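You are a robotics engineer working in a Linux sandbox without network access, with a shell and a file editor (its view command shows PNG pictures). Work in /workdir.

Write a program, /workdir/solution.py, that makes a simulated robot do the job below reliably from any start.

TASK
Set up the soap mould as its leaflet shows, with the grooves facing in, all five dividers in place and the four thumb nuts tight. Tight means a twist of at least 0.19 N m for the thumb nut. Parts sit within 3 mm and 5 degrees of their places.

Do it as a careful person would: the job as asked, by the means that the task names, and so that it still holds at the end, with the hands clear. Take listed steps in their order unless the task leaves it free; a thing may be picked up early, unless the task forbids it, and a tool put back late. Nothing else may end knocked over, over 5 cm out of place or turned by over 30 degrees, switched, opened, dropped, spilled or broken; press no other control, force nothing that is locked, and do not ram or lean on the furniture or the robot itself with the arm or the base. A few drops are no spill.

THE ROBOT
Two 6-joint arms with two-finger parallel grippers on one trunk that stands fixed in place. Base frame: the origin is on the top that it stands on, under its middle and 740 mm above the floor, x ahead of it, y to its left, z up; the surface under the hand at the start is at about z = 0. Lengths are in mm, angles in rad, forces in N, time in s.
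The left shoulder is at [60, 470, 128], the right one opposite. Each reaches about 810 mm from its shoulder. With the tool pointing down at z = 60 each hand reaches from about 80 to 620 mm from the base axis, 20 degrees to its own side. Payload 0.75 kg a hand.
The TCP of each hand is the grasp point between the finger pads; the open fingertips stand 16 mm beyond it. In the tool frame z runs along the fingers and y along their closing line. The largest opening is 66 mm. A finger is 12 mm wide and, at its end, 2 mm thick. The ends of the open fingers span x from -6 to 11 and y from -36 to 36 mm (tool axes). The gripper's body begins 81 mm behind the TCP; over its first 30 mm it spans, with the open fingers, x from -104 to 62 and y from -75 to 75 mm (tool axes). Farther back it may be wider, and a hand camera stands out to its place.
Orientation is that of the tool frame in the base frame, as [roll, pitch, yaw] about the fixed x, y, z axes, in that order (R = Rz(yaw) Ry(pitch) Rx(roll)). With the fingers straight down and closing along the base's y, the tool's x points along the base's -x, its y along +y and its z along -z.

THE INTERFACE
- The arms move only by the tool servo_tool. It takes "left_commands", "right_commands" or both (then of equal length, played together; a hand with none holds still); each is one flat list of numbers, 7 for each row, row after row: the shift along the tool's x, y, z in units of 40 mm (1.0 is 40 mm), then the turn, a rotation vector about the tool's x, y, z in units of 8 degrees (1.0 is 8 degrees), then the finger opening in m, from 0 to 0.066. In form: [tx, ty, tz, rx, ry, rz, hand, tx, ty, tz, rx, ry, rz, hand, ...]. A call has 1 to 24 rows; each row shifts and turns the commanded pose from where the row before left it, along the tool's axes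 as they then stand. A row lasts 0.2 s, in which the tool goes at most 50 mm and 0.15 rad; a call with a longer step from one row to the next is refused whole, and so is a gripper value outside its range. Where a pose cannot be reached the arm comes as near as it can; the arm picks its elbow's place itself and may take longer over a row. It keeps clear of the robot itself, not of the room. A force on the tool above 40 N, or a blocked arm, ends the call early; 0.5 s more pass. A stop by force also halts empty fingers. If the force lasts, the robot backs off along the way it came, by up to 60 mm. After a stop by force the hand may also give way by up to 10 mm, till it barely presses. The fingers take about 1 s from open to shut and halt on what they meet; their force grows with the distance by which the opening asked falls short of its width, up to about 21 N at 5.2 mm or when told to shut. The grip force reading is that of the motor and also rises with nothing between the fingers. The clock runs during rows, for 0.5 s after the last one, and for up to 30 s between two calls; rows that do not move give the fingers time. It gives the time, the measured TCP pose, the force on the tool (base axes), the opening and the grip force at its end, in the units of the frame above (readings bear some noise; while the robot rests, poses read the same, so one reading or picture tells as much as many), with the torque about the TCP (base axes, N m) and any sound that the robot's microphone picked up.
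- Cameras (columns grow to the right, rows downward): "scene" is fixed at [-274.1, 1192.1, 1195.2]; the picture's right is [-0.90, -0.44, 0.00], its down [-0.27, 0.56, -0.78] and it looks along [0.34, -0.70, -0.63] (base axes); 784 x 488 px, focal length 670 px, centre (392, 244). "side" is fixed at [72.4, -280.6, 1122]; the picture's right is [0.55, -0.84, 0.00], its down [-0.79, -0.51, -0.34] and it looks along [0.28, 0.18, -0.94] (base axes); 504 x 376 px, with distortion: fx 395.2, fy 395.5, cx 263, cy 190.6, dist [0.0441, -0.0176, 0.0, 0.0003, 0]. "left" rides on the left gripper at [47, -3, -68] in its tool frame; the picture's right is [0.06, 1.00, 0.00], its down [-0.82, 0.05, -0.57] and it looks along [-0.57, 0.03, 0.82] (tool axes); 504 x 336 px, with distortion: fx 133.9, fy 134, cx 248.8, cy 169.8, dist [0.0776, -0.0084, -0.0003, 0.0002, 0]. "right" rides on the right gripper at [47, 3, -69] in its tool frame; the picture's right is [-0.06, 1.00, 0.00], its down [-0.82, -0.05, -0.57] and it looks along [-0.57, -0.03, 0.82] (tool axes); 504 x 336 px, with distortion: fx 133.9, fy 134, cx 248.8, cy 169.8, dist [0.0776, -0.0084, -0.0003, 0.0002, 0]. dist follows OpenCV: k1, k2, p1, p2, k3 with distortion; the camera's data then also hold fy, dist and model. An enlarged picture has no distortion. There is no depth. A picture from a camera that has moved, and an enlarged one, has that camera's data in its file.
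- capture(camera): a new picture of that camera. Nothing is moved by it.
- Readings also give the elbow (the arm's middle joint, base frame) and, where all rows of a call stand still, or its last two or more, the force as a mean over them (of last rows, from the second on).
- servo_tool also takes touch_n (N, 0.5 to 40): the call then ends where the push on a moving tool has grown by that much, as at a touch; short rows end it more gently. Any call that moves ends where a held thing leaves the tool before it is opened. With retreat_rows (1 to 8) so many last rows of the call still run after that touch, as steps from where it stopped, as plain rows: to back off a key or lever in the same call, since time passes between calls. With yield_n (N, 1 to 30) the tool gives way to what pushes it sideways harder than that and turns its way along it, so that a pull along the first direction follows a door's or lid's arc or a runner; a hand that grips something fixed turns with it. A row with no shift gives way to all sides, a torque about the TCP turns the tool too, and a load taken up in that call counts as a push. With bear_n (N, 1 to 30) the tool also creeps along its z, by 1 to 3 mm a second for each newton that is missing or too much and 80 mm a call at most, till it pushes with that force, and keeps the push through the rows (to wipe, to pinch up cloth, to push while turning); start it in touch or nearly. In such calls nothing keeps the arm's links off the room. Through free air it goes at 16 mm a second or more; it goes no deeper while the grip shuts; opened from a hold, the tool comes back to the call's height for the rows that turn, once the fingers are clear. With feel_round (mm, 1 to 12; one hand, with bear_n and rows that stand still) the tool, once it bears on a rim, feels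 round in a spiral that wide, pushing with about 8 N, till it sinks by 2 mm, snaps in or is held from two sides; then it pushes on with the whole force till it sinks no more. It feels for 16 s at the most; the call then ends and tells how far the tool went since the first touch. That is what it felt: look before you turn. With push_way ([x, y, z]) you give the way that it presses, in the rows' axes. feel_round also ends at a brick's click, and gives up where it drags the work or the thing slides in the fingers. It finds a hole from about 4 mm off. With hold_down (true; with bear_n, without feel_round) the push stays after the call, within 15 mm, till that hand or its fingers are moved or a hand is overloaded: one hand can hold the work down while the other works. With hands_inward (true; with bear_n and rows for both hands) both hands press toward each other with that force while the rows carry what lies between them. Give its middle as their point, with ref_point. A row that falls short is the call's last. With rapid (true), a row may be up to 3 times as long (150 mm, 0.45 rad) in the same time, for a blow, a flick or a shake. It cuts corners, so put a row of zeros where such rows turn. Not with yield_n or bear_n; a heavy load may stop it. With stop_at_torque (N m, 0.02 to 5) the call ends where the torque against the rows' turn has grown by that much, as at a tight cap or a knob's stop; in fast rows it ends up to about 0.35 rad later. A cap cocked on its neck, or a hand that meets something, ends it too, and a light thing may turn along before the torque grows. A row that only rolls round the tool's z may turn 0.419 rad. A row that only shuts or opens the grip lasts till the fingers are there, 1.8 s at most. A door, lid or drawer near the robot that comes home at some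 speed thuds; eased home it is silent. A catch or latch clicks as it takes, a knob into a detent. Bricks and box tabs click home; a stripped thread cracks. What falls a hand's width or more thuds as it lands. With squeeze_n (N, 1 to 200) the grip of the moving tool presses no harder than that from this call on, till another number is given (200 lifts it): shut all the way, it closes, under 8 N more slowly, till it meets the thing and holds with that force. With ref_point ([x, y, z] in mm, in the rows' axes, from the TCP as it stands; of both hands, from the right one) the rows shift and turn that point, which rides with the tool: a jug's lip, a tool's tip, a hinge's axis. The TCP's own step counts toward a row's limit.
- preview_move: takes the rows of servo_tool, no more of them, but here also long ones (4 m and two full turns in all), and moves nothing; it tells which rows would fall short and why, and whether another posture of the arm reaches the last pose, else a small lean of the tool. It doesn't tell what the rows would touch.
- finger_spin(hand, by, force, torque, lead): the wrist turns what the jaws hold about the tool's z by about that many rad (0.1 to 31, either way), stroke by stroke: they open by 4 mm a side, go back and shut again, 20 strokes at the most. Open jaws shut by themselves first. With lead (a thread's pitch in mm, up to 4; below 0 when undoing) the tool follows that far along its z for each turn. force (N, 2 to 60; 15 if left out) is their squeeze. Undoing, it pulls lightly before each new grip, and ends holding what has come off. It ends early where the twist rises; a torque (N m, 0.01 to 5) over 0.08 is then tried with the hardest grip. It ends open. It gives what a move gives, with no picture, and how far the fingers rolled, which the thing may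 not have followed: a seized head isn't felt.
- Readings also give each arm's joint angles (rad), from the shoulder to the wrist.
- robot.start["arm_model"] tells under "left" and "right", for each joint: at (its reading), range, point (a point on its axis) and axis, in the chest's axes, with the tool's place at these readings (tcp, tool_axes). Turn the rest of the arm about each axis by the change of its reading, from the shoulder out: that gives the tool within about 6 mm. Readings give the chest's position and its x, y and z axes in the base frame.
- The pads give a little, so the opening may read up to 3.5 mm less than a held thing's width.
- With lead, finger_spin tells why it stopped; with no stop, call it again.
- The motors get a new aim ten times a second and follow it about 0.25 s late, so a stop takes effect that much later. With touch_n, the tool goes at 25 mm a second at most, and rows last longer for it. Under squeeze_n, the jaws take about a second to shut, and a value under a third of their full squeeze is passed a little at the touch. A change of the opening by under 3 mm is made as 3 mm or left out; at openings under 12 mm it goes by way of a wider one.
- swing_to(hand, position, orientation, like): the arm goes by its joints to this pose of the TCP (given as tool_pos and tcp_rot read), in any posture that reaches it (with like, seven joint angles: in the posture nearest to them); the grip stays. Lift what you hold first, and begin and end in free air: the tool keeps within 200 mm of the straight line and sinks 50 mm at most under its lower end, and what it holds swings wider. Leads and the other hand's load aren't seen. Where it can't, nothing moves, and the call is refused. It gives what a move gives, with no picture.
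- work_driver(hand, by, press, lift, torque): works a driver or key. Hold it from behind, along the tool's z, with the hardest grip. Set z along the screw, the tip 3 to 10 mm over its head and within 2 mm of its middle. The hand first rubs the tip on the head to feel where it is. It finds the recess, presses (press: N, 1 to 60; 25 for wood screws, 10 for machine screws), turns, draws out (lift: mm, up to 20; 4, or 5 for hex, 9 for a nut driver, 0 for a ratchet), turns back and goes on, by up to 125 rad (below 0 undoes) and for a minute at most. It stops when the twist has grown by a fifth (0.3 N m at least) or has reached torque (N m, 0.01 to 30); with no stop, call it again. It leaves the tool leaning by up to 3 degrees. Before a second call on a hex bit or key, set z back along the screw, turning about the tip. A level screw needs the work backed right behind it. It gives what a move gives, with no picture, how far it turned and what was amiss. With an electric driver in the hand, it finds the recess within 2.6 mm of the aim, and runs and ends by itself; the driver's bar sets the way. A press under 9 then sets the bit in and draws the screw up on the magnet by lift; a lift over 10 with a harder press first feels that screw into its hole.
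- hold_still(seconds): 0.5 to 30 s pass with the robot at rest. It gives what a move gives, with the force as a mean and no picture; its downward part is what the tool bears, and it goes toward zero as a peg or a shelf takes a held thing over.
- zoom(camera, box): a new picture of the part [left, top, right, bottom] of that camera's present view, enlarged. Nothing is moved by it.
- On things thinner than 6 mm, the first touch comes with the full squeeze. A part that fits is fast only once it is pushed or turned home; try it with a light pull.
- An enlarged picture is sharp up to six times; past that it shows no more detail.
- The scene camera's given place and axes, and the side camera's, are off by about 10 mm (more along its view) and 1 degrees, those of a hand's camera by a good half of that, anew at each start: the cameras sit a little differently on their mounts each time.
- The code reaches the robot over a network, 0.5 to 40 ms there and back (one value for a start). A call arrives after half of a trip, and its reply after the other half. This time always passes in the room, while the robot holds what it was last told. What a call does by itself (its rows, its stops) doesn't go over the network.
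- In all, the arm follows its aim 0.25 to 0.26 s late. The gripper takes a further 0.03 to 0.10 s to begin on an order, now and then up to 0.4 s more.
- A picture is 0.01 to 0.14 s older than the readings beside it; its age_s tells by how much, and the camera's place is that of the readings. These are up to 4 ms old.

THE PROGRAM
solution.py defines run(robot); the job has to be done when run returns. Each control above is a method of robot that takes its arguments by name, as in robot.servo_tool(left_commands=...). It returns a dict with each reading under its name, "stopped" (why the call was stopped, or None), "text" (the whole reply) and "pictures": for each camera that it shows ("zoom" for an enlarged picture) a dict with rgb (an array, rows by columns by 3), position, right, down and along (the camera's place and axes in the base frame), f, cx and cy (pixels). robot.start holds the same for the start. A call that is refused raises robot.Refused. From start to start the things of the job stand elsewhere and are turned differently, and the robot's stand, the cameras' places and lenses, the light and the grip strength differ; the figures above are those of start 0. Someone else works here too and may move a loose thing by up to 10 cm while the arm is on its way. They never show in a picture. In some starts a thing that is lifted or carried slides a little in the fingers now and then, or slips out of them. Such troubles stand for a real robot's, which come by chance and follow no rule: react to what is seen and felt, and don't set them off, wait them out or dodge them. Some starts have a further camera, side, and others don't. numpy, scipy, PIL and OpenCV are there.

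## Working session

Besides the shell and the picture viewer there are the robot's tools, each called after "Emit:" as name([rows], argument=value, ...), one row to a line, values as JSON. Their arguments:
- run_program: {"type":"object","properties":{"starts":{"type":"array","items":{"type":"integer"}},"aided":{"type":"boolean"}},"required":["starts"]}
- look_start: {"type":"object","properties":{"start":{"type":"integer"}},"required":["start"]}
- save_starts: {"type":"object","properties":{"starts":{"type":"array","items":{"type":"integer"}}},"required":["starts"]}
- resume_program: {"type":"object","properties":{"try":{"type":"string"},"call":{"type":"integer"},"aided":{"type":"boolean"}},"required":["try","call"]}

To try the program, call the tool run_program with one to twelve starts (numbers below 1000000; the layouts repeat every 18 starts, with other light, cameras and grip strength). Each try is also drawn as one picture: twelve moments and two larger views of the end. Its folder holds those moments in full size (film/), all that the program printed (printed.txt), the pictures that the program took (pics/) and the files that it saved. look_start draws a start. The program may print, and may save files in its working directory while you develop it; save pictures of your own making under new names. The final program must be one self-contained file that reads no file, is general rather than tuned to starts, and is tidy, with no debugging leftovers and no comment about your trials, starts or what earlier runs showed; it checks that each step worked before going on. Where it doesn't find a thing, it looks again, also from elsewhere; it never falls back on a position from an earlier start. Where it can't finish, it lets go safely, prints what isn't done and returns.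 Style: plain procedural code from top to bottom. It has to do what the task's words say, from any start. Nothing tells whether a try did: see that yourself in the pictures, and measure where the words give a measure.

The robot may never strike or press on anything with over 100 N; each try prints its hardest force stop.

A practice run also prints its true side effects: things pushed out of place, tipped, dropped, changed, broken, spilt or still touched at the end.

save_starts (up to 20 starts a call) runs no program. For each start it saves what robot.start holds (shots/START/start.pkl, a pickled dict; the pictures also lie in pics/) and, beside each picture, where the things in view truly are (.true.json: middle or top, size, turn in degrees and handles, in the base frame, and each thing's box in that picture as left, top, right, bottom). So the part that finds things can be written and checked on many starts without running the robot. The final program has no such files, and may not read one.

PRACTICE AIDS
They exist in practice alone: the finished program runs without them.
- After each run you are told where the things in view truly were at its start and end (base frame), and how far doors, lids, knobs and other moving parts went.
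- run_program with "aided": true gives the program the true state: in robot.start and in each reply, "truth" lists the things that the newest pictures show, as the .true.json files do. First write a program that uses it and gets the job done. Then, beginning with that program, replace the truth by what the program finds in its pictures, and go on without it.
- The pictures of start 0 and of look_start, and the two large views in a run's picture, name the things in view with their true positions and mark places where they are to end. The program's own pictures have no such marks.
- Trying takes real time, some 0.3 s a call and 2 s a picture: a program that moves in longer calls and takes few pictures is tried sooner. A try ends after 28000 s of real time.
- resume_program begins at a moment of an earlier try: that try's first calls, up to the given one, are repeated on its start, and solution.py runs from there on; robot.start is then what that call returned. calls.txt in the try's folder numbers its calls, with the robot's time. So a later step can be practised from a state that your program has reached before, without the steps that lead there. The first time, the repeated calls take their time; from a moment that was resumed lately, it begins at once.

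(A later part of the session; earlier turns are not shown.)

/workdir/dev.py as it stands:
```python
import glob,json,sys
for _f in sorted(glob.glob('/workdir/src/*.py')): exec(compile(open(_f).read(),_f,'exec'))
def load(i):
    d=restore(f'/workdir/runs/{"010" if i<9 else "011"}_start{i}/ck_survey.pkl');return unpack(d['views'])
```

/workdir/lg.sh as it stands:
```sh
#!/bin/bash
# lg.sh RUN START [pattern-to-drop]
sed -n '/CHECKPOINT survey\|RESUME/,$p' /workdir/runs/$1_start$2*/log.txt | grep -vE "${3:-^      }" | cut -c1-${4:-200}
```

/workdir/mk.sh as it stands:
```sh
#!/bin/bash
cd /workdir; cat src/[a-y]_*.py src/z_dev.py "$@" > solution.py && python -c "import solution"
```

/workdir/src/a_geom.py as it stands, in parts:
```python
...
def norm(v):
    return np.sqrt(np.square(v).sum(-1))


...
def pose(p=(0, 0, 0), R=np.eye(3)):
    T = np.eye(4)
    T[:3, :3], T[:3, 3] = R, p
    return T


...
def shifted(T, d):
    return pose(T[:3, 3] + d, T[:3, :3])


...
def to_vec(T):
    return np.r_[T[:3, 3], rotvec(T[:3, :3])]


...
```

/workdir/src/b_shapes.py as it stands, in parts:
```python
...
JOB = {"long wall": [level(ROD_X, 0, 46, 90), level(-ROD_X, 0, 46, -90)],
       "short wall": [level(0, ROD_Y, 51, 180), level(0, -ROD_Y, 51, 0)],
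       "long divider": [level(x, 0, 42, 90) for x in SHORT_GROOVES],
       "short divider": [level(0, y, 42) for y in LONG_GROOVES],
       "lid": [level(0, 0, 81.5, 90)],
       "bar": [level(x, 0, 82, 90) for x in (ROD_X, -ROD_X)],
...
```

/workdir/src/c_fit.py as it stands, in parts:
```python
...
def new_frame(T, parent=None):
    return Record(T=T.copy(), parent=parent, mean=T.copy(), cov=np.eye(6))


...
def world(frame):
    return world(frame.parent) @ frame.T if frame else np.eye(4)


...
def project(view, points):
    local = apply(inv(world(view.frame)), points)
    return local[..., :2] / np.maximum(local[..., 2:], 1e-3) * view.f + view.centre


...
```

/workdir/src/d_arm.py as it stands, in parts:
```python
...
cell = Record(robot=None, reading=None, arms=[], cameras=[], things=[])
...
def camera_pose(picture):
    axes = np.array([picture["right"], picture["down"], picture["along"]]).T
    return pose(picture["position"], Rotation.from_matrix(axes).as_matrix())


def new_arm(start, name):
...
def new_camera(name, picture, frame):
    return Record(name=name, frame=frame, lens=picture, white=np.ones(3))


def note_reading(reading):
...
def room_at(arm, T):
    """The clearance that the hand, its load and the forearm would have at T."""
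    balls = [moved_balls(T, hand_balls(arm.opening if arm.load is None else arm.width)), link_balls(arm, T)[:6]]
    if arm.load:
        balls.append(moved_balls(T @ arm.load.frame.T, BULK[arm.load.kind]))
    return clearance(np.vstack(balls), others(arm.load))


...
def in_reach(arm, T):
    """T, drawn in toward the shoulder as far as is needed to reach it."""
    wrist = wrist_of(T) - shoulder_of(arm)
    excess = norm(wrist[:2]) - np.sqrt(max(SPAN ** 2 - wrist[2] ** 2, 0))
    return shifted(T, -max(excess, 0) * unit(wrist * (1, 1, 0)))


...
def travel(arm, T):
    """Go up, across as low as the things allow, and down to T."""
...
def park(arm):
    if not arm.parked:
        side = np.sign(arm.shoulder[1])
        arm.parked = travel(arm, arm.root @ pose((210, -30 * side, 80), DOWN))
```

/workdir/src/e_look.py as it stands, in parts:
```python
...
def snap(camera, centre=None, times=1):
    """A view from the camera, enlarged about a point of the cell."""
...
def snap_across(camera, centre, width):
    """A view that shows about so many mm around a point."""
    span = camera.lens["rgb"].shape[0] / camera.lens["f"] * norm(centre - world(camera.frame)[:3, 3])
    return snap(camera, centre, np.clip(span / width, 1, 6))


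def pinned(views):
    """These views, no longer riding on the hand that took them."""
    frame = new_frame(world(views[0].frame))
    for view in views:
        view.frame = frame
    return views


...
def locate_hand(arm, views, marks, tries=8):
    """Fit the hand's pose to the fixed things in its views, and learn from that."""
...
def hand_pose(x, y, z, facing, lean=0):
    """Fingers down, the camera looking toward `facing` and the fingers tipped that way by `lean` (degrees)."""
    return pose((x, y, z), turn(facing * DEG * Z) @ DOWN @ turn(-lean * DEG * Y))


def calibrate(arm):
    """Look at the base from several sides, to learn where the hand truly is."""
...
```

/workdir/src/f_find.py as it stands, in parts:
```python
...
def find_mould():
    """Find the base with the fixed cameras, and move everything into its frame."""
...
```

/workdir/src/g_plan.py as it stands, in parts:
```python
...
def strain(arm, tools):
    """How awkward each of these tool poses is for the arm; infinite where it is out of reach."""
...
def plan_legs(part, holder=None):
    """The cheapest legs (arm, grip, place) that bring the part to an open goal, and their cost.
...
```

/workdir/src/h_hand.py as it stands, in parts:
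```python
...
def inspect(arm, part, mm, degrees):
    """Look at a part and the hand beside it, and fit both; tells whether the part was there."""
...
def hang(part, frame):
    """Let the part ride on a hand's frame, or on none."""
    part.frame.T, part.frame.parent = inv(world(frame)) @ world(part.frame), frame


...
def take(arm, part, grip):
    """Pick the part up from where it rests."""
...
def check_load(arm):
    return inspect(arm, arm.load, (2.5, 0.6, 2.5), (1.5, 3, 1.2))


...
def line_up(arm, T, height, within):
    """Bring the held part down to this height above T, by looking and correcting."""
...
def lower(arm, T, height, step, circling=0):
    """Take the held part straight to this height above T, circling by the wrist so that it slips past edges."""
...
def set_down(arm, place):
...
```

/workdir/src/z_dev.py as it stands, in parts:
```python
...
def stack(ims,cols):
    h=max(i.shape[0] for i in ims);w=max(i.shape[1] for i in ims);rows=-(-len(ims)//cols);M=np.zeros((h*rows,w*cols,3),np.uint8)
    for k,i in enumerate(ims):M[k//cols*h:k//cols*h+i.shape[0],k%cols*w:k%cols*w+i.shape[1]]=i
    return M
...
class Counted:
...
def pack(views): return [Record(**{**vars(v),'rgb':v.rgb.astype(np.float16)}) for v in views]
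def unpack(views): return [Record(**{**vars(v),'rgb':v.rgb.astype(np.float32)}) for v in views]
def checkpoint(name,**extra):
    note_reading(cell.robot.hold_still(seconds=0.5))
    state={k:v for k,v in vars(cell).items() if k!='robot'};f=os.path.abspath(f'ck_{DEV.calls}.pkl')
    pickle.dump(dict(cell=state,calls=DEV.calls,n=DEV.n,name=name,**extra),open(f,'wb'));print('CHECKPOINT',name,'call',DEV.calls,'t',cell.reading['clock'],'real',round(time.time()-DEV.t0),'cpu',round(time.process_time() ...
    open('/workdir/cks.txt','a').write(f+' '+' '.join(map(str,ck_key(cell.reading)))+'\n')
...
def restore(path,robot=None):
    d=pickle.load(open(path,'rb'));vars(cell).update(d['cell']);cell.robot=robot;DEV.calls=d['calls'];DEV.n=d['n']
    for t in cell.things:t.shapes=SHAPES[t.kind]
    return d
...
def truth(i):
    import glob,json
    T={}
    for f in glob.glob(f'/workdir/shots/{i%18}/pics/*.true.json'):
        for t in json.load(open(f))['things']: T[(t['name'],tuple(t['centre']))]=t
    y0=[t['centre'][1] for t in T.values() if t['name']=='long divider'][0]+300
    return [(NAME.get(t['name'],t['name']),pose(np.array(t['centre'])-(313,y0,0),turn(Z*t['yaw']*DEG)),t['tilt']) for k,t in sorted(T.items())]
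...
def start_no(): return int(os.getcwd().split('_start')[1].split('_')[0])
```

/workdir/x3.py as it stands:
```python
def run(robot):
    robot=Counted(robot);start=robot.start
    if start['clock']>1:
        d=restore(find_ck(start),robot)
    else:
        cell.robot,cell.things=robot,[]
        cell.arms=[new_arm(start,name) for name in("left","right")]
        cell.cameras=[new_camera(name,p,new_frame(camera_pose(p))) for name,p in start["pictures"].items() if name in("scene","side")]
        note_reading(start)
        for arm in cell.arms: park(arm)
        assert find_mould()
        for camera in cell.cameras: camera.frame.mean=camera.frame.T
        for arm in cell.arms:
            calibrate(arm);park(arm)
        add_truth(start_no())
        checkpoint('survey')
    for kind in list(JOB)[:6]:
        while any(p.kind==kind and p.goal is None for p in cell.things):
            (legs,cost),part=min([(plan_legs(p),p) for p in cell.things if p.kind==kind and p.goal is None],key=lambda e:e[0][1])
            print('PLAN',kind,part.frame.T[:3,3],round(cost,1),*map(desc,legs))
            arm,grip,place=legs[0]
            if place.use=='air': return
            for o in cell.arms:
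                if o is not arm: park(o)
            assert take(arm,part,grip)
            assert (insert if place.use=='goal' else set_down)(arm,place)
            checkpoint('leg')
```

Emit:
run_program(starts=[1,4], aided=true)

```text
start 1: the program crashed; ended at 691 s after 617 calls; force stops 0; side effects: none; picture: runs/014_start1/film.png
truly, at the start (base frame, mm): long mould wall middle [460.0, -5.0, 30.0], turned -90.0 degrees; short mould wall middle [303.0, -183.0, 35.0], turned -180.0 degrees; long divider middle [460.0, -305.0, 26.0], turned -90.0 degrees; clamp bar middle [425.0, 290.0, 16.0], turned -90.0 degrees; long mould wall middle [518.0, -5.0, 30.0], turned 90.0 degrees; short mould wall middle [303.0, -233.0, 35.0], turned 0.0 degrees; long divider middle [518.0, -305.0, 26.0], turned -90.0 degrees; clamp bar middle [475.0, 290.0, 16.0], turned -90.0 degrees; short divider middle [310.0, -295.0, 26.0], turned 0.0 degrees; short divider middle [310.0, -347.0, 26.0], turned 0.0 degrees; short divider middle [310.0, -399.0, 26.0], turned 0.0 degrees; mould lid middle [218.0, 261.0, 32.0], turned 81.0 degrees; thumb nut middle [379.0, 396.0, 18.0], turned -141.0 degrees; thumb nut middle [575.0, 368.0, 11.0], turned -16.0 degrees; thumb nut middle [520.0, 323.0, 18.0], turned 71.0 degrees; thumb nut middle [518.0, 188.0, 18.0], turned -109.0 degrees
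truly, at the end (base frame, mm): long mould wall middle [238.0, -4.0, 47.0], turned -90.0 degrees; short mould wall middle [314.0, 110.0, 52.0], turned -180.0 degrees; long divider middle [291.0, -5.0, 43.0], turned 90.0 degrees; clamp bar middle [425.0, 290.0, 16.0], turned -90.0 degrees; long mould wall middle [389.0, -5.0, 47.0], turned 90.0 degrees; short mould wall middle [313.0, -119.0, 52.0], turned 0.0 degrees; long divider middle [337.0, -5.0, 43.0], turned 90.0 degrees; clamp bar middle [475.0, 290.0, 16.0], turned -90.0 degrees; short divider middle [314.0, 50.0, 43.0], turned 180.0 degrees; short divider middle [313.0, -5.0, 43.0], turned 180.0 degrees; short divider middle [313.0, -59.0, 43.0], turned 0.0 degrees; mould lid middle [218.0, 261.0, 32.0], turned 81.0 degrees; thumb nut middle [379.0, 396.0, 18.0], turned -141.0 degrees; thumb nut middle [575.0, 368.0, 11.0], turned -16.0 degrees; thumb nut middle [520.0, 323.0, 18.0], turned 71.0 degrees; thumb nut middle [518.0, 188.0, 18.0], turned -109.0 degrees
Traceback (most recent call last):
  File "solution.py", line 1364, in run
    assert (insert if place.use=='goal' else set_down)(arm,place)
           ~~~~~~~~~~~~~~~~~~~~~~~~~~~~~~~~~~~~~~~~~~~^^^^^^^^^^^
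AssertionError

start 4: the program ran to its end; ended at 827 s after 757 calls; force stops 0; side effects: none; picture: runs/014_start4/film.png
truly, at the start (base frame, mm): long mould wall middle [460.0, -105.0, 30.0], turned -90.0 degrees; short mould wall middle [240.0, -271.0, 35.0], turned 0.0 degrees; long divider middle [460.0, -405.0, 26.0], turned -90.0 degrees; clamp bar middle [425.0, 190.0, 16.0], turned -90.0 degrees; long mould wall middle [518.0, -105.0, 30.0], turned 90.0 degrees; short mould wall middle [220.0, -318.0, 35.0], turned -1.0 degrees; long divider middle [518.0, -405.0, 26.0], turned -90.0 degrees; clamp bar middle [475.0, 190.0, 16.0], turned -90.0 degrees; short divider middle [310.0, -395.0, 26.0], turned 0.0 degrees; short divider middle [310.0, -447.0, 26.0], turned 0.0 degrees; short divider middle [310.0, -499.0, 26.0], turned 0.0 degrees; mould lid middle [227.0, 219.0, 32.0], turned 155.0 degrees; thumb nut middle [439.0, 345.0, 10.0], turned 26.0 degrees; thumb nut middle [544.0, 272.0, 18.0], turned 11.0 degrees; thumb nut middle [583.0, 179.0, 8.0], turned 46.0 degrees; thumb nut middle [525.0, 59.0, 18.0], turned 125.0 degrees
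truly, at the end (base frame, mm): long mould wall middle [389.0, -105.0, 47.0], turned 90.0 degrees; short mould wall middle [312.0, 10.0, 52.0], turned 180.0 degrees; long divider middle [289.0, -105.0, 43.0], turned 90.0 degrees; clamp bar middle [238.0, -105.0, 83.0], turned -90.0 degrees; long mould wall middle [237.0, -105.0, 47.0], turned -90.0 degrees; short mould wall middle [312.0, -220.0, 52.0], turned 0.0 degrees; long divider middle [335.0, -105.0, 43.0], turned 90.0 degrees; clamp bar middle [389.0, -105.0, 83.0], turned -90.0 degrees; short divider middle [312.0, -51.0, 43.0], turned 0.0 degrees; short divider middle [312.0, -105.0, 43.0], turned 0.0 degrees; short divider middle [312.0, -159.0, 43.0], turned 0.0 degrees; mould lid middle [315.0, -105.0, 83.0], turned -90.0 degrees; thumb nut middle [439.0, 345.0, 10.0], turned 25.0 degrees; thumb nut middle [544.0, 272.0, 18.0], turned 11.0 degrees; thumb nut middle [583.0, 179.0, 8.0], turned 46.0 degrees; thumb nut middle [525.0, 59.0, 18.0], turned 125.0 degrees
```

```bash
cd /workdir; ./lg.sh 014 1 "^\[|CHECK|closed|lower"; ./lg.sh 014 4 "^\[|^     |CHECK|closed|lower"
```

```text
PLAN long wall [147.   0.  30.] 0.6 r[x14 l24]>goal(-75,0,46 y-90 t0)
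      travel [-0.5 -0.9 -9.5] 1.51
      move [ 0.4 -0.2 -3.3] 0.31
      move [ 1.1 -0.9  0.8] 0.32
      move [-0.1 -0.3  1.2] 0.41
   at grip [ 0.2 -0.1 -1.2 -0.1  0.1  0.4]
      move [-1.7 -1.4 -7.4] 0.86
      travel [-1.4  0.4  6.1] 0.77
      move [0.4 0.6 0.6] 0.31
      move [ 0.6 -0.8 -0.3] 0.14
   line up 1.12 0.65 [ 0.5 -0.8 79.5]
   ledge 76 1.2 [1.5 2. ] 68.51967392296675
   seated [1.5 1.2]
      move [ 0.1  1.  -2.3] 0.32
   left [0.9 0.8] [0.6 0.6 0.3]
PLAN long wall [205.   0.  30.] 1.4 r[x-14 l40]>goal(75,0,46 y90 t0)
      travel [ 2.3 -2.1 -0.7] 0.59
      move [-1.   0.4 -0.8] 0.43
      move [-1.2  0.8  0.8] 0.1
      move [-1.   0.7  0.2] 0.07
   at grip [ 0.7 -1.   0.3 -0.   0.1  0.1]
      move [-1.4 -2.6 -9.4] 1.04
      travel [-0.2  0.8  5. ] 0.67
      move [ 0.6 -0.8  1. ] 0.25
      move [ 0.2 -0.5  0. ] 0.39
   line up 0.84 0.28 [-0.  -0.5 79.9]
   ledge 76 1.2 [1.1 2.2] 72.23165532815037
   seated [1.3 1.3]
      move [-0.   0.3  1.3] 0.28
   left [1.4 1.1] [0.4 0.7 0.9]
PLAN short wall [ -10. -228.   35.] 0.0 r[x0 l0]>goal(0,-114,51 y0 t0)
      travel [1.1 2.4 2.9] 0.71
      move [0.9 0.7 1.7] 0.14
      move [ 0.2  0.2 -0.6] 0.16
      move [ 0.4  0.1 -0.3] 0.06
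   at grip [-0.4  0.1  0.3 -0.  -0.   0. ]
      move [-2.2 -1.2 -0.1] 0.22
      travel [-1.   2.2 -0.5] 0.28
      move [-0.7  0.7 -1.2] 0.36
      move [ 1.2 -1.3 -0.8] 0.38
   line up 2.23 1.54 [ 1.5 -1.3 58.9]
      move [-0.8 -1.7 -0.9] 0.25
      move [ 1.  -0.6 -0.3] 0.31
      move [1.  1.6 1.3] 0.37
   line up 2.05 1.62 [ 1.   1.4 61.2]
      move [-1.  -0.3 -0.3] 0.44
      move [1.5 0.8 0.2] 0.2
      move [0.5 0.1 1. ] 0.15
   line up 0.42 0.73 [ 0.3  0.  60.7]
   ledge 56 1.2 [1.  1.7] 48.44383441222007
   ledge 20 1.2 [1.2 2.5] 12.861086879074385
   seated [0.6 0.6]
      move [-2.5  0.5  0.6] 0.16
   left [0.9 0.9] [-0.5  0.5  0.6]
PLAN short wall [ -10. -178.   35.] 3.0 r[x0 l0]>rest(0,0,51 y-90 t0) l[x0 l0]>goal(0,114,51 y180 t0)
      travel [2.7 0.2 2.2] 0.4
      move [ 0.2 -0.2 -0.7] 0.19
      move [0.4 1.1 0.8] 0.24
      move [-0.1  0.3 -0.6] 0.24
   at grip [-0.1 -0.3  0.6  0.2  0.1 -0.1]
      move [-1.6 -1.8 -0.3] 0.24
      travel [ 1.3 -0.1 -1.6] 0.38
      move [-0.4  0.2 -2.4] 0.32
      move [ 0.3  0.2 -0.1] 0.27
   line up 0.81 0.24 [0.4 0.6 8.1]
      move [-1.2 -0.7 -0.5] 0.39
PLAN short wall [-0.08  0.   51.27] 0.0 l[x0 l0]>goal(0,114,51 y180 t0)
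      travel [-3.2 -0.3  5.3] 1.44
      travel [-1.3  0.2 -8.6] 1.4
      move [-0.5 -0.2 -0.8] 0.54
      move [-0.7 -0.4  0. ] 0.26
      move [0.1 0.6 0.1] 0.51
   at grip [-0.6 -0.1 -0.1 -0.4  0.1 -0.4]
      move [-0.4  1.7 -6.9] 0.73
      travel [ 0.2 -1.4  5.8] 0.62
      move [ 0.1 -1.1  1.3] 0.22
      move [-0.4  0.8 -0.4] 0.13
   line up 0.87 0.72 [-0.4  0.7 59.3]
   ledge 56 1.2 [0.9 1.8] 48.37648208059953
   ledge 20 1.2 [1.6 6.3] 20.324146901168007
   ledge 20 2 [0.7 3.5] 11.072647037103245
   seated [1.1 0.7]
      move [-1.1  0.9 -2.9] 0.16
   left [1.1 0.5] [-0.3 -0.9  0.3]
PLAN long divider [ 147. -300.   26.] 0.2 r[x-14 l0]>goal(-23,0,42 y90 t0)
      travel [0.9 0.2 4.6] 1.04
      travel [-0.7  1.  -8.4] 1.22
      move [ 0.1 -1.2 -0.2] 0.14
      move [ 0.4 -0.1 -1.8] 0.19
      move [-0.2 -0.2  0. ] 0.17
   at grip [-0.2 -0.2 -0.   0.1 -0.1 -0.1]
      move [-1.5 -0.6 -1. ] 0.16
      travel [-1.5  1.5 -0.7] 0.32
      move [ 0.4 -0.4 -0.2] 0.13
      move [ 0.6 -0.8 -1. ] 0.39
   line up 1.09 1.43 [ 0.5 -0.5 52.8]
   ledge 50 1.2 [0.9 2. ] 43.34144198618499
   seated [1.7 1.4]
      move [-0.2 -2.2 -1.9] 0.44
   left [1.4 0.9] [ 1.  -0.7  0.4]
PLAN long divider [ 205. -300.   26.] 0.2 r[x-14 l0]>goal(23,0,42 y90 t0)
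      travel [ 1.2 -1.4  1.6] 0.55
      move [0.3 1.1 0.3] 0.38
      move [-0.1  1.1  0.1] 0.22
      move [-0.4  1.1 -0.6] 0.22
   at grip [-1.1  0.4  0.6 -0.1  0.2 -0.1]
      move [-1.1 -1.5 -2.7] 0.51
      travel [-2.5  1.2 -0.8] 0.34
      move [1.2 0.1 0.5] 0.42
      move [ 1.8 -1.   0.1] 0.17
   line up 1.93 0.57 [ 1.6 -0.9 53.9]
      move [-0.7 -0.3 -1.4] 0.37
      move [ 0.5 -0.1  3. ] 0.27
      move [0.5 0.6 0.1] 0.09
   line up 1.29 0.19 [ 0.3  1.1 53.9]
   ledge 50 1.2 [1.5 3.1] 41.562668642713376
   seated [1.6 0.9]
      move [-1.5 -0.6 -4.3] 0.35
   left [2.  1.7] [0.1 1.6 0.3]
PLAN short divider [  -3. -394.   26.] 0.0 r[x0 l0]>goal(0,-54,42 y0 t0)
      travel [2.1 0.2 5.8] 0.46
      move [ 0.5 -0.   1.1] 0.5
      move [0.2 0.2 0.3] 0.13
      move [0.4 0.5 0. ] 0.34
   at grip [-0.4  0.5 -0.   0.   0.3 -0.2]
      move [-2.5  2.1  0.9] 0.45
      travel [ 3.  -0.9 -4.9] 0.71
      move [ 0.7 -0.  -1.3] 0.16
      move [-0.1  0.1  0.2] 0.22
   line up 0.47 0.41 [-0.   0.2 43.8]
   ledge 40 1.2 [3.3 5.5] 39.498696397758664
   ledge 40 2 [1.6 5.8] 33.477493353136595
   ledge 31 1.2 [1.3 3.1] 22.235633505183287
   ledge 15 1.2 [0.7 3.1] 6.22946206185636
   seated [1.6 1.9]
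      move [-1.4 -2.2 -4.2] 0.52
   left [1.4 1.2] [1.1 0.6 0.3]
PLAN short divider [  -3. -342.   26.] 0.0 r[x0 l0]>goal(0,0,42 y180 t0)
      travel [1.6 0.9 2.4] 0.66
      move [ 1.2 -0.4  1.4] 0.39
      move [ 1.5 -0.3 -0.9] 0.46
      move [-0.6  0.2  0. ] 0.06
   at grip [ 0.6  0.2 -0.  -0.  -0.  -0. ]
      move [-2.9  0.8  1.6] 0.84
      travel [ 3.  -0.6 -7.4] 0.92
      move [ 1.4 -0.7 -1.3] 0.56
      move [ 0.1 -0.4 -0.3] 0.24
   line up 0.27 0.68 [-0.  -0.2 43.8]
   ledge 40 1.2 [1.1 2.8] 31.58138880199506
   ledge 31 1.2 [1.4 1.7] 23.441967701934004
   ledge 15 1.2 [1.3 1.8] 7.586357148941254
   seated [1.9 2.8]
      move [-1.1 -1.8 -3.1] 0.29
   left [1.8 1.5] [0.9 0.9 0. ]
PLAN short divider [  -3. -290.   26.] 0.5 r[x0 l24]>goal(0,54,42 y180 t0)
      travel [2.7 2.4 3.6] 0.86
      move [ 1.5 -0.4  0.1] 0.78
      move [0.7 0.5 0.4] 0.27
      move [-0.1  0.8  0.1] 0.17
   at grip [ 0.1  0.8 -0.  -0.2  0.   0.1]
      move [-1.2 -0.6 -0.1] 0.06
      travel [-0.9 -0.3 -2.8] 0.77
      move [ 0.1  0.7 -0.3] 0.33
      move [ 0.2 -0.5 -2.1] 0.19
   line up 0.86 2.16 [-0.2 -0.7 42.2]
   ledge 40 1.2 [2.2 2.6] 32.25941234317912
   ledge 31 1.2 [1.6 4.8] 20.986098208358023
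   ledge 15 1.2 [1.4 3.8] 5.366979328189672
   seated [2.2 1.9]
      move [-0.6  0.  -4.4] 0.46
   left [2.1 3.3] [1.7 0.9 2.4]
PLAN long wall [147.   0.  30.] 0.2 r[x14 l0]>goal(75,0,46 y90 t0)
   at grip [-0.3 -1.5  2.2  0.4  0.1 -0.1]
   line up 0.67 1.55 [-0.4 -0.4 79.2]
   ledge 76 1.2 [1.5 0.9] 69.20735106301282
   seated [0.8 1.2]
   left [0.8 1. ] [ 0.6 -0.1  0.6]
PLAN long wall [205.   0.  30.] 0.4 r[x-14 l16]>goal(-75,0,46 y-90 t0)
   at grip [-0.2  0.1 -0.1  0.   0.1  0.1]
   line up 0.84 0.78 [-0.5  0.4 79.4]
   ledge 76 1.2 [0.9 0.9] 69.21333682697629
   seated [0.7 0.9]
   left [0.5 1. ] [0.2 0.4 0.9]
PLAN short wall [ -93. -213.   35.] 0.0 r[x0 l0]>goal(0,-114,51 y0 t0)
   at grip [-1.6 -0.6 -0.8  0.1 -0.1 -0.4]
   line up 0.94 1.77 [ 0.1  0.6 58.2]
   ledge 56 1.2 [1.5 3. ] 47.49956284286705
   ledge 20 1.2 [2.2 7.6] 21.51569536899393
   ledge 20 2 [2.3 7.8] 21.80794991365339
   ledge 20 2.8 [2.3 7.6] 21.60082268330372
   ledge 20 2 [1.7 7.3] 13.826937694022405
   seated [0.8 0.9]
   left [1.1 1.1] [0.6 0.5 0.8]
PLAN short wall [ -73. -166.   35.] 0.1 r[x0 l8]>goal(0,114,51 y180 t0)
   at grip [-0.7 -0.  -0.4  0.1 -0.1  0.2]
   line up 3.47 5.96 [-2.7  1.4 64.4]
   line up 0.48 0.11 [-0.2 -0.  60.1]
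   ledge 56 1.2 [1.2 2.9] 52.85509546235288
   ledge 20 1.2 [0.8 3.2] 11.271685415451891
   seated [1. 1.]
   left [0.9 1. ] [0.6 0.5 0.9]
PLAN long divider [ 147. -300.   26.] 0.2 r[x-14 l0]>goal(-23,0,42 y90 t0)
   at grip [ 0.6 -0.4 -0.1  0.2 -0.1 -0.1]
   line up 1.41 0.76 [ 0.8 -0.4 54.6]
   line up 1.04 0.29 [ 0.1  0.9 53.8]
   ledge 50 1.2 [0.8 2. ] 42.18532098579013
   seated [1.1 0.9]
   left [1.  2.2] [0.2 0.7 1.4]
PLAN long divider [ 205. -300.   26.] 0.2 r[x-14 l0]>goal(23,0,42 y90 t0)
   at grip [-0.7  0.3  1.3 -0.2 -0.2 -0.2]
   line up 1.81 0.73 [ 1.  -1.1 53.4]
   line up 1.35 0.68 [-0.4  1.2 54.5]
   line up 2.43 0.52 [ 1.9  0.4 53.9]
   ledge 50 1.2 [1.4 1.4] 42.953011786791194
   seated [1.1 1.3]
   left [1.4 0.9] [0.2 1.2 0.9]
PLAN short divider [  -3. -394.   26.] 0.0 r[x0 l0]>goal(0,-54,42 y0 t0)
   at grip [ 0.  -0.1 -1.   0.1 -0.4 -0.2]
   line up 1.21 0.36 [ 1.1 -0.2 43.7]
   ledge 40 1.2 [1.8 2.1] 32.42629438196818
   ledge 31 1.2 [1.1 2.6] 22.636189667433683
   ledge 15 1.2 [0.4 3.2] 6.639444529195089
   seated [1.6 1.8]
   left [1.6 1.7] [0.8 1.3 1.6]
PLAN short divider [  -3. -342.   26.] 0.0 r[x0 l0]>goal(0,0,42 y0 t0)
   at grip [0.2 0.9 0.8 0.3 0.2 0. ]
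   line up 0.93 1.57 [ 0.8 -0.2 42.5]
   ledge 40 1.2 [0.7 3.1] 31.54069535541801
   ledge 31 1.2 [1. 3.] 22.68471592797394
   ledge 15 1.2 [1.1 3.4] 5.865729699658672
   seated [1.6 1.2]
   left [1.7 1.1] [0.4 1.6 1. ]
PLAN short divider [  -3. -290.   26.] 0.0 r[x0 l0]>goal(0,54,42 y0 t0)
   at grip [-0.5  0.2 -0.7 -0.1 -0.2 -0.1]
   line up 1.61 0.22 [ 0.7 -1.3 44.1]
   line up 1.68 1.58 [ 1.5  0.4 45.2]
   line up 0.73 0.53 [ 0.7 -0.2 44.3]
   ledge 40 1.2 [1.3 3.5] 31.620800143563315
   ledge 31 1.2 [0.3 2. ] 23.97555186982963
   ledge 15 1.2 [0.7 3.5] 6.252109775235141
   seated [1.2 2.8]
   left [1.3 2.2] [-0.3  1.   2. ]
PLAN lid [-86. 324.  32.] 1.4 l[x0 l24]>goal(0,0,82 y-90 t0)
   at grip [-0.5  0.3  0.7  0.2  0.2  0. ]
   line up 1.67 4.32 [-0.5  0.8 15.4]
   line up 0.81 0.61 [-0.2  0.7 14.5]
   ledge 10 1.2 [1.  0.2] 4.24031848082879
   seated [1.7 1.1]
   left [1.9 0.5] [1.2 1.2 0.4]
PLAN bar [112. 295.  16.] 0.5 l[x0 l24]>goal(-75,0,82 y-90 t0)
   at grip [-0.4  0.3 -0.   0.  -0.1 -0. ]
   line up 1.27 0.38 [ 0.8 -0.3 30.1]
   ledge 26 1.2 [1.3 3.3] 18.48373395261244
   seated [2.6 6. ]
   left [1.1 0.5] [ 0.1 -1.1 -0.3]
PLAN bar [162. 295.  16.] 1.3 l[x0 l40]>goal(75,0,82 y-90 t0)
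   at grip [-0.1 -0.4 -0.5  0.2 -0.2  0. ]
   line up 1.0 2.55 [ 0.5 -0.8 28. ]
   ledge 26 1.2 [0.8 3.7] 19.476647362013907
   seated [1.  1.6]
   left [0.8 0.5] [ 0.4 -0.   0.1]
```

```bash
cd /workdir; grep CHECK runs/014_start4/log.txt | tail -3; python - <<'E'
s=open('x3.py').read()
head=s[:s.index("    for kind in list(JOB)")]
open('head.py','w').write(head)
open('x5.py','w').write(head+'''    while True:
        (legs,cost),part=min([(plan_legs(p),p) for p in cell.things if p.kind=='nut' and p.goal is None],key=lambda e:e[0][1])
        print('PLAN',part.frame.T[:3,3],round(cost,1),*map(desc,legs))
        arm,grip,place=legs[0]
        for o in cell.arms:
            if o is not arm: park(o)
        assert take(arm,part,grip)
        if place.use=='goal': break
        assert set_down(arm,place)
        checkpoint('leg')
    assert line_up(arm,place.T,18,1.0)
    print('in hand',to_vec(part.frame.T)/U)
    checkpoint('entry',arm=arm,place=place)
    for h in (13,10,7,4):
        lower(arm,place.T,h,0.3,1.2);check_load(arm);print(world(part.frame)[:3,3]-place.T[:3,3])
    checkpoint('on',arm=arm,place=place)
    for k in range(4):
        r=robot.finger_spin(hand=arm.name,by=25,lead=1,torque=0.25);print(r['text']);print([k for k in r]);note_reading(r)
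        print('tool',arm.frame.T[:3,3],arm.q)
        hang(part,None);arm.load=None;inspect(arm,part,3,2);print(world(part.frame)[:3,3]-place.T[:3,3])
''')
E
./mk.sh x5.py
```

```text
CHECKPOINT leg call 709 t 775.1 real 1336 cpu 79
CHECKPOINT entry call 736 t 807.7 real 1382 cpu 83
CHECKPOINT leg call 757 t 826.7 real 1430 cpu 86
```

View /workdir/runs/014_start4/film.png

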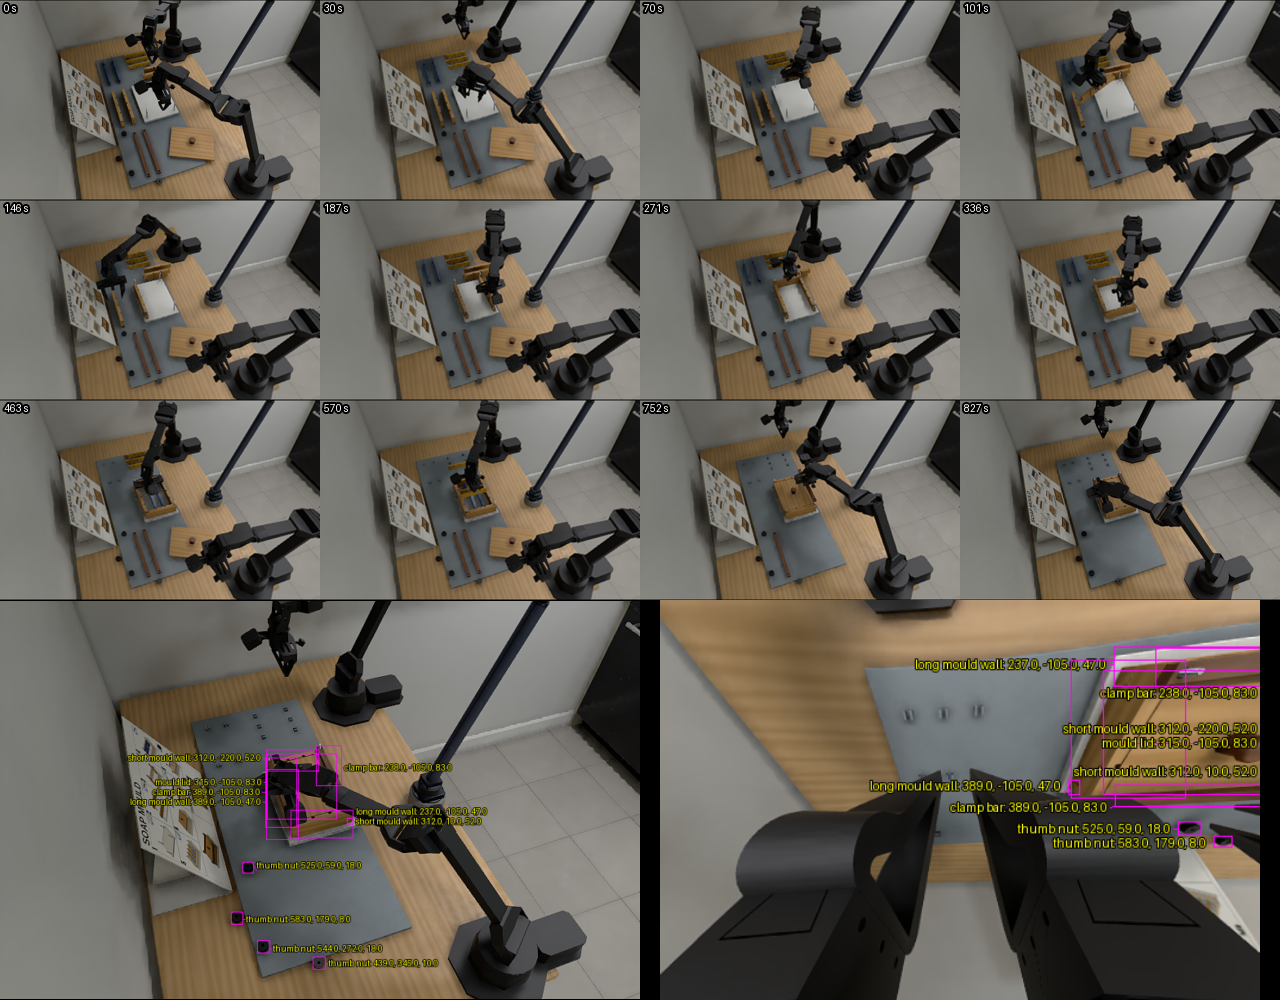

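Emit:
resume_program(try="runs/014_start4", call=757, aided=true)

```text
start 4: the program crashed; ended at 840 s after 7 calls; force stops 0; side effects: none; picture: runs/015_start4/film.png
truly, at the start (base frame, mm): long mould wall middle [460.0, -105.0, 30.0], turned -90.0 degrees; short mould wall middle [240.0, -271.0, 35.0], turned 0.0 degrees; long divider middle [460.0, -405.0, 26.0], turned -90.0 degrees; clamp bar middle [425.0, 190.0, 16.0], turned -90.0 degrees; long mould wall middle [518.0, -105.0, 30.0], turned 90.0 degrees; short mould wall middle [220.0, -318.0, 35.0], turned -1.0 degrees; long divider middle [518.0, -405.0, 26.0], turned -90.0 degrees; clamp bar middle [475.0, 190.0, 16.0], turned -90.0 degrees; short divider middle [310.0, -395.0, 26.0], turned 0.0 degrees; short divider middle [310.0, -447.0, 26.0], turned 0.0 degrees; short divider middle [310.0, -499.0, 26.0], turned 0.0 degrees; mould lid middle [227.0, 219.0, 32.0], turned 155.0 degrees; thumb nut middle [439.0, 345.0, 10.0], turned 26.0 degrees; thumb nut middle [544.0, 272.0, 18.0], turned 11.0 degrees; thumb nut middle [583.0, 179.0, 8.0], turned 46.0 degrees; thumb nut middle [525.0, 59.0, 18.0], turned 125.0 degrees
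truly, at the end (base frame, mm): long mould wall middle [389.0, -105.0, 47.0], turned 90.0 degrees; short mould wall middle [312.0, 10.0, 52.0], turned 180.0 degrees; long divider middle [289.0, -105.0, 43.0], turned 90.0 degrees; clamp bar middle [238.0, -105.0, 83.0], turned -90.0 degrees; long mould wall middle [237.0, -105.0, 47.0], turned -90.0 degrees; short mould wall middle [312.0, -220.0, 52.0], turned 0.0 degrees; long divider middle [335.0, -105.0, 43.0], turned 90.0 degrees; clamp bar middle [389.0, -105.0, 83.0], turned -90.0 degrees; short divider middle [312.0, -51.0, 43.0], turned 0.0 degrees; short divider middle [312.0, -105.0, 43.0], turned 0.0 degrees; short divider middle [312.0, -159.0, 43.0], turned 0.0 degrees; mould lid middle [315.0, -105.0, 83.0], turned -90.0 degrees; thumb nut middle [439.0, 345.0, 10.0], turned 25.0 degrees; thumb nut middle [544.0, 272.0, 18.0], turned 11.0 degrees; thumb nut middle [583.0, 179.0, 8.0], turned 46.0 degrees; thumb nut middle [525.0, 59.0, 18.0], turned 125.0 degrees
Traceback (most recent call last):
  File "solution.py", line 1361, in run
    assert take(arm,part,grip)
           ~~~~^^^^^^^^^^^^^^^
AssertionError
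```

```bash
cd /workdir; ls runs | tail -2; ./lg.sh 015 4 "^      " 700
```

```text
014_start4
015_start4
RESUME ['/workdir/runs/014_start4/ck_757.pkl', '826.7', '396.1', '-88.6', '142.4', '272.2', '-430.1', '214.8'] [826.7, 395.9, -88.4, 142.4, 272.2, -430.1, 214.8]
PLAN [126. 450.  10.] 0.0 l[x2 l0]>goal(-75,114,96 y0 t0)
[100 c764] inspect nut:0.17/199 base:0.33/63 lid:0.15/27 short wall:0.10/17 mat:0.39/681 left d[-0.6 -0.2 -0.7  0.   0.1 -0. ] part d[-0.   1.1  0.6 -1.8  0.5  0. ]
```

View /workdir/runs/015_start4/o/100.jpg

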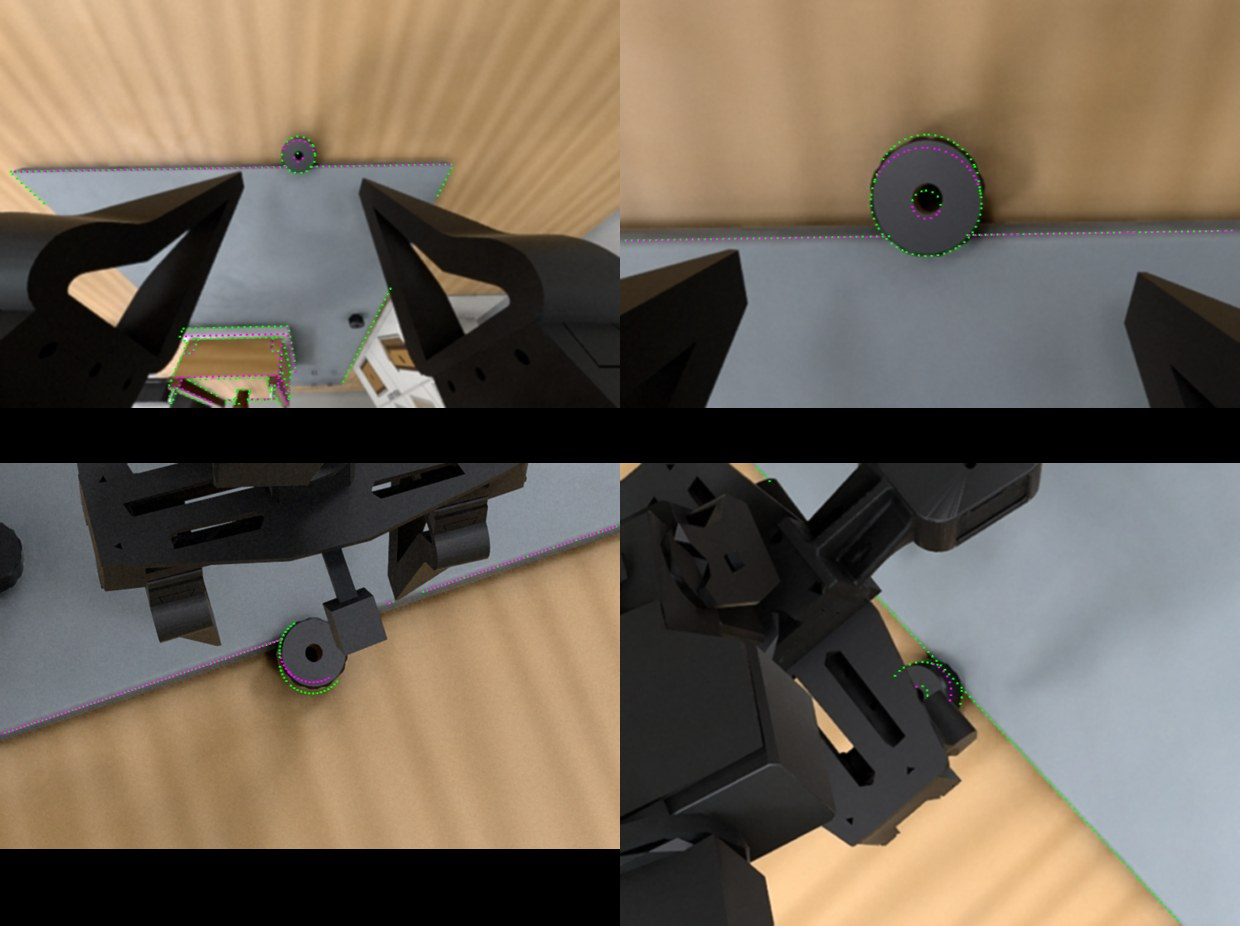

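```bash
cd /workdir
python - <<'E'
exec(open('/workdir/dev.py').read())
for i in range(18):
    print(i,[(tuple(int(v) for v in T[:3,3]),t) for k,T,t in truth(i) if k=='nut' and t>1])
E
```

```text
0 []
1 [((262, 373, 11), 46)]
2 [((263, 395, 10), 18), ((265, 267, 13), 90)]
3 [((249, 450, 10), 20)]
4 [((126, 450, 10), 20)]
5 [((264, 401, 11), 40)]
6 [((239, 449, 12), 49)]
7 []
8 []
9 [((113, 450, 10), 19)]
10 [((146, 457, 13), 90)]
11 [((263, 277, 10), 18)]
12 []
13 [((128, 456, 11), 40), ((171, 449, 12), 53)]
14 [((268, 404, 13), 90)]
15 []
16 [((262, 249, 10), 19), ((263, 332, 10), 17)]
17 []
```

```bash
cd /workdir; cat > x6.py <<'E'
def run(robot):
    robot=Counted(robot);start=robot.start
    cell.robot,cell.things=robot,[]
    cell.arms=[new_arm(start,name) for name in("left","right")]
    cell.cameras=[new_camera(name,p,new_frame(camera_pose(p))) for name,p in start["pictures"].items() if name in("scene","side")]
    note_reading(start)
    for arm in cell.arms: park(arm)
    assert find_mould()
    for camera in cell.cameras: camera.frame.mean=camera.frame.T
    arm=cell.arms[0];calibrate(arm)
    out=[]
    for k,T,t in truth(start_no()):
        if k=='nut' and T[1,3]>230:
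            for facing,lean,d in ((0,25,35),(-70,35,45),(60,10,20)):
                P=hand_pose(*T[:3,3],facing,lean)@pose((0,0,-d-30));P=in_reach(arm,shifted(P,15*Z))
                if not np.isfinite(strain(arm,P[None])[0]) or room_at(arm,P)<10: continue
                travel(arm,P)
                V=[snap(arm.camera),snap(arm.camera,T[:3,3],6)];locate_hand(arm,V[:1],cell.things[:2]);out.append((T,t,pack(pinned(V[1:]))[0]))
    park(arm)
    for k,T,t in truth(start_no()):
        if k=='nut': out+=[(T,t,pack([snap_across(c,T[:3,3],50)])[0]) for c in cell.cameras]
    checkpoint('nuts',out=out)
E
./mk.sh x6.py
```

```text
(no output)
```

Emit:
run_program(starts=[2,13], aided=true)

```text
start 2: the program ran to its end; ended at 92 s after 63 calls; force stops 0; side effects: none; picture: runs/016_start2/film.png
truly, at the start (base frame, mm): long mould wall middle [460.0, -5.0, 30.0], turned -90.0 degrees; short mould wall middle [303.0, -183.0, 35.0], turned -180.0 degrees; long divider middle [460.0, -305.0, 26.0], turned -90.0 degrees; clamp bar middle [395.0, 409.0, 16.0], turned 91.0 degrees; long mould wall middle [508.0, -34.0, 30.0], turned -91.0 degrees; short mould wall middle [241.0, -237.0, 35.0], turned -166.0 degrees; long divider middle [518.0, -305.0, 26.0], turned -90.0 degrees; clamp bar middle [475.0, 290.0, 16.0], turned -90.0 degrees; short divider middle [310.0, -295.0, 26.0], turned 0.0 degrees; short divider middle [310.0, -347.0, 26.0], turned 0.0 degrees; short divider middle [310.0, -399.0, 26.0], turned 0.0 degrees; mould lid middle [212.0, 275.0, 32.0], turned -66.0 degrees; thumb nut middle [522.0, 313.0, 18.0], turned 75.0 degrees; thumb nut middle [576.0, 390.0, 10.0], turned 161.0 degrees; thumb nut middle [578.0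, 262.0, 13.0], turned -91.0 degrees; thumb nut middle [544.0, 151.0, 18.0], turned 138.0 degrees
truly, at the end (base frame, mm): long mould wall middle [460.0, -5.0, 30.0], turned -90.0 degrees; short mould wall middle [303.0, -183.0, 35.0], turned -180.0 degrees; long divider middle [460.0, -305.0, 26.0], turned -90.0 degrees; clamp bar middle [395.0, 409.0, 16.0], turned 91.0 degrees; long mould wall middle [508.0, -34.0, 30.0], turned -91.0 degrees; short mould wall middle [241.0, -237.0, 35.0], turned -166.0 degrees; long divider middle [518.0, -305.0, 26.0], turned -90.0 degrees; clamp bar middle [475.0, 290.0, 16.0], turned -90.0 degrees; short divider middle [310.0, -295.0, 26.0], turned 0.0 degrees; short divider middle [310.0, -347.0, 26.0], turned 0.0 degrees; short divider middle [310.0, -399.0, 26.0], turned 0.0 degrees; mould lid middle [212.0, 275.0, 32.0], turned -66.0 degrees; thumb nut middle [522.0, 313.0, 18.0], turned 75.0 degrees; thumb nut middle [576.0, 390.0, 10.0], turned 161.0 degrees; thumb nut middle [578.0, 262.0, 13.0], turned -91.0 degrees; thumb nut middle [544.0, 151.0, 18.0], turned 138.0 degrees

start 13: the program ran to its end; ended at 91 s after 63 calls; force stops 0; side effects: none; picture: runs/016_start13/film.png
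truly, at the start (base frame, mm): long mould wall middle [465.0, -51.0, 30.0], turned 95.0 degrees; short mould wall middle [303.0, -183.0, 35.0], turned 180.0 degrees; long divider middle [460.0, -305.0, 26.0], turned -90.0 degrees; clamp bar middle [425.0, 290.0, 16.0], turned -90.0 degrees; long mould wall middle [518.0, -5.0, 30.0], turned 90.0 degrees; short mould wall middle [338.0, -249.0, 35.0], turned 7.0 degrees; long divider middle [518.0, -305.0, 26.0], turned -90.0 degrees; clamp bar middle [475.0, 290.0, 16.0], turned -90.0 degrees; short divider middle [310.0, -295.0, 26.0], turned 0.0 degrees; short divider middle [310.0, -347.0, 26.0], turned 0.0 degrees; short divider middle [310.0, -399.0, 26.0], turned 0.0 degrees; mould lid middle [269.0, 366.0, 32.0], turned 67.0 degrees; thumb nut middle [484.0, 444.0, 12.0], turned -6.0 degrees; thumb nut middle [441.0, 451.0, 11.0], turned -157.0 degrees; thumb nut middle [580.0, 353.0, 8.0], turned 146.0 degrees; thumb nut middle [530.0, 200.0, 18.0], turned -90.0 degrees
truly, at the end (base frame, mm): long mould wall middle [465.0, -51.0, 30.0], turned 95.0 degrees; short mould wall middle [303.0, -183.0, 35.0], turned 180.0 degrees; long divider middle [460.0, -305.0, 26.0], turned -90.0 degrees; clamp bar middle [425.0, 290.0, 16.0], turned -90.0 degrees; long mould wall middle [518.0, -5.0, 30.0], turned 90.0 degrees; short mould wall middle [338.0, -249.0, 35.0], turned 7.0 degrees; long divider middle [518.0, -305.0, 26.0], turned -90.0 degrees; clamp bar middle [475.0, 290.0, 16.0], turned -90.0 degrees; short divider middle [310.0, -295.0, 26.0], turned 0.0 degrees; short divider middle [310.0, -347.0, 26.0], turned 0.0 degrees; short divider middle [310.0, -399.0, 26.0], turned 0.0 degrees; mould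 lid middle [269.0, 366.0, 32.0], turned 67.0 degrees; thumb nut middle [484.0, 444.0, 12.0], turned -6.0 degrees; thumb nut middle [441.0, 451.0, 11.0], turned -157.0 degrees; thumb nut middle [657.0, 412.0, 8.0], turned 147.0 degrees; thumb nut middle [530.0, 200.0, 18.0], turned -90.0 degrees
```

```bash
cd /workdir; cat > v/n1.py <<'E'
exec(open('/workdir/dev.py').read())
ims=[]
for f in sorted(glob.glob('runs/016_start*/ck_*.pkl')):
    d=restore(f)
    for T,t,v in d['out']:
        v=unpack([v])[0];c=project(v,T[:3,3]);r=v.f/norm(T[:3,3]-world(v.frame)[:3,3])*21
        M=np.array([[r/100,0,c[0]-r],[0,r/100,c[1]-r]])
        im=cv2.warpAffine(v.rgb,M,(200,200),flags=cv2.WARP_INVERSE_MAP|cv2.INTER_CUBIC)
        im=(255*np.clip(im/200,0,1)**0.6).astype(np.uint8)[...,::-1].copy();cv2.putText(im,f"{t} {r/21:.1f}",(2,14),0,.5,(0,0,255));ims.append(im)
cv2.imwrite('v/o.jpg',stack(ims,8))
E
python v/n1.py
```

```text
(no output)
```

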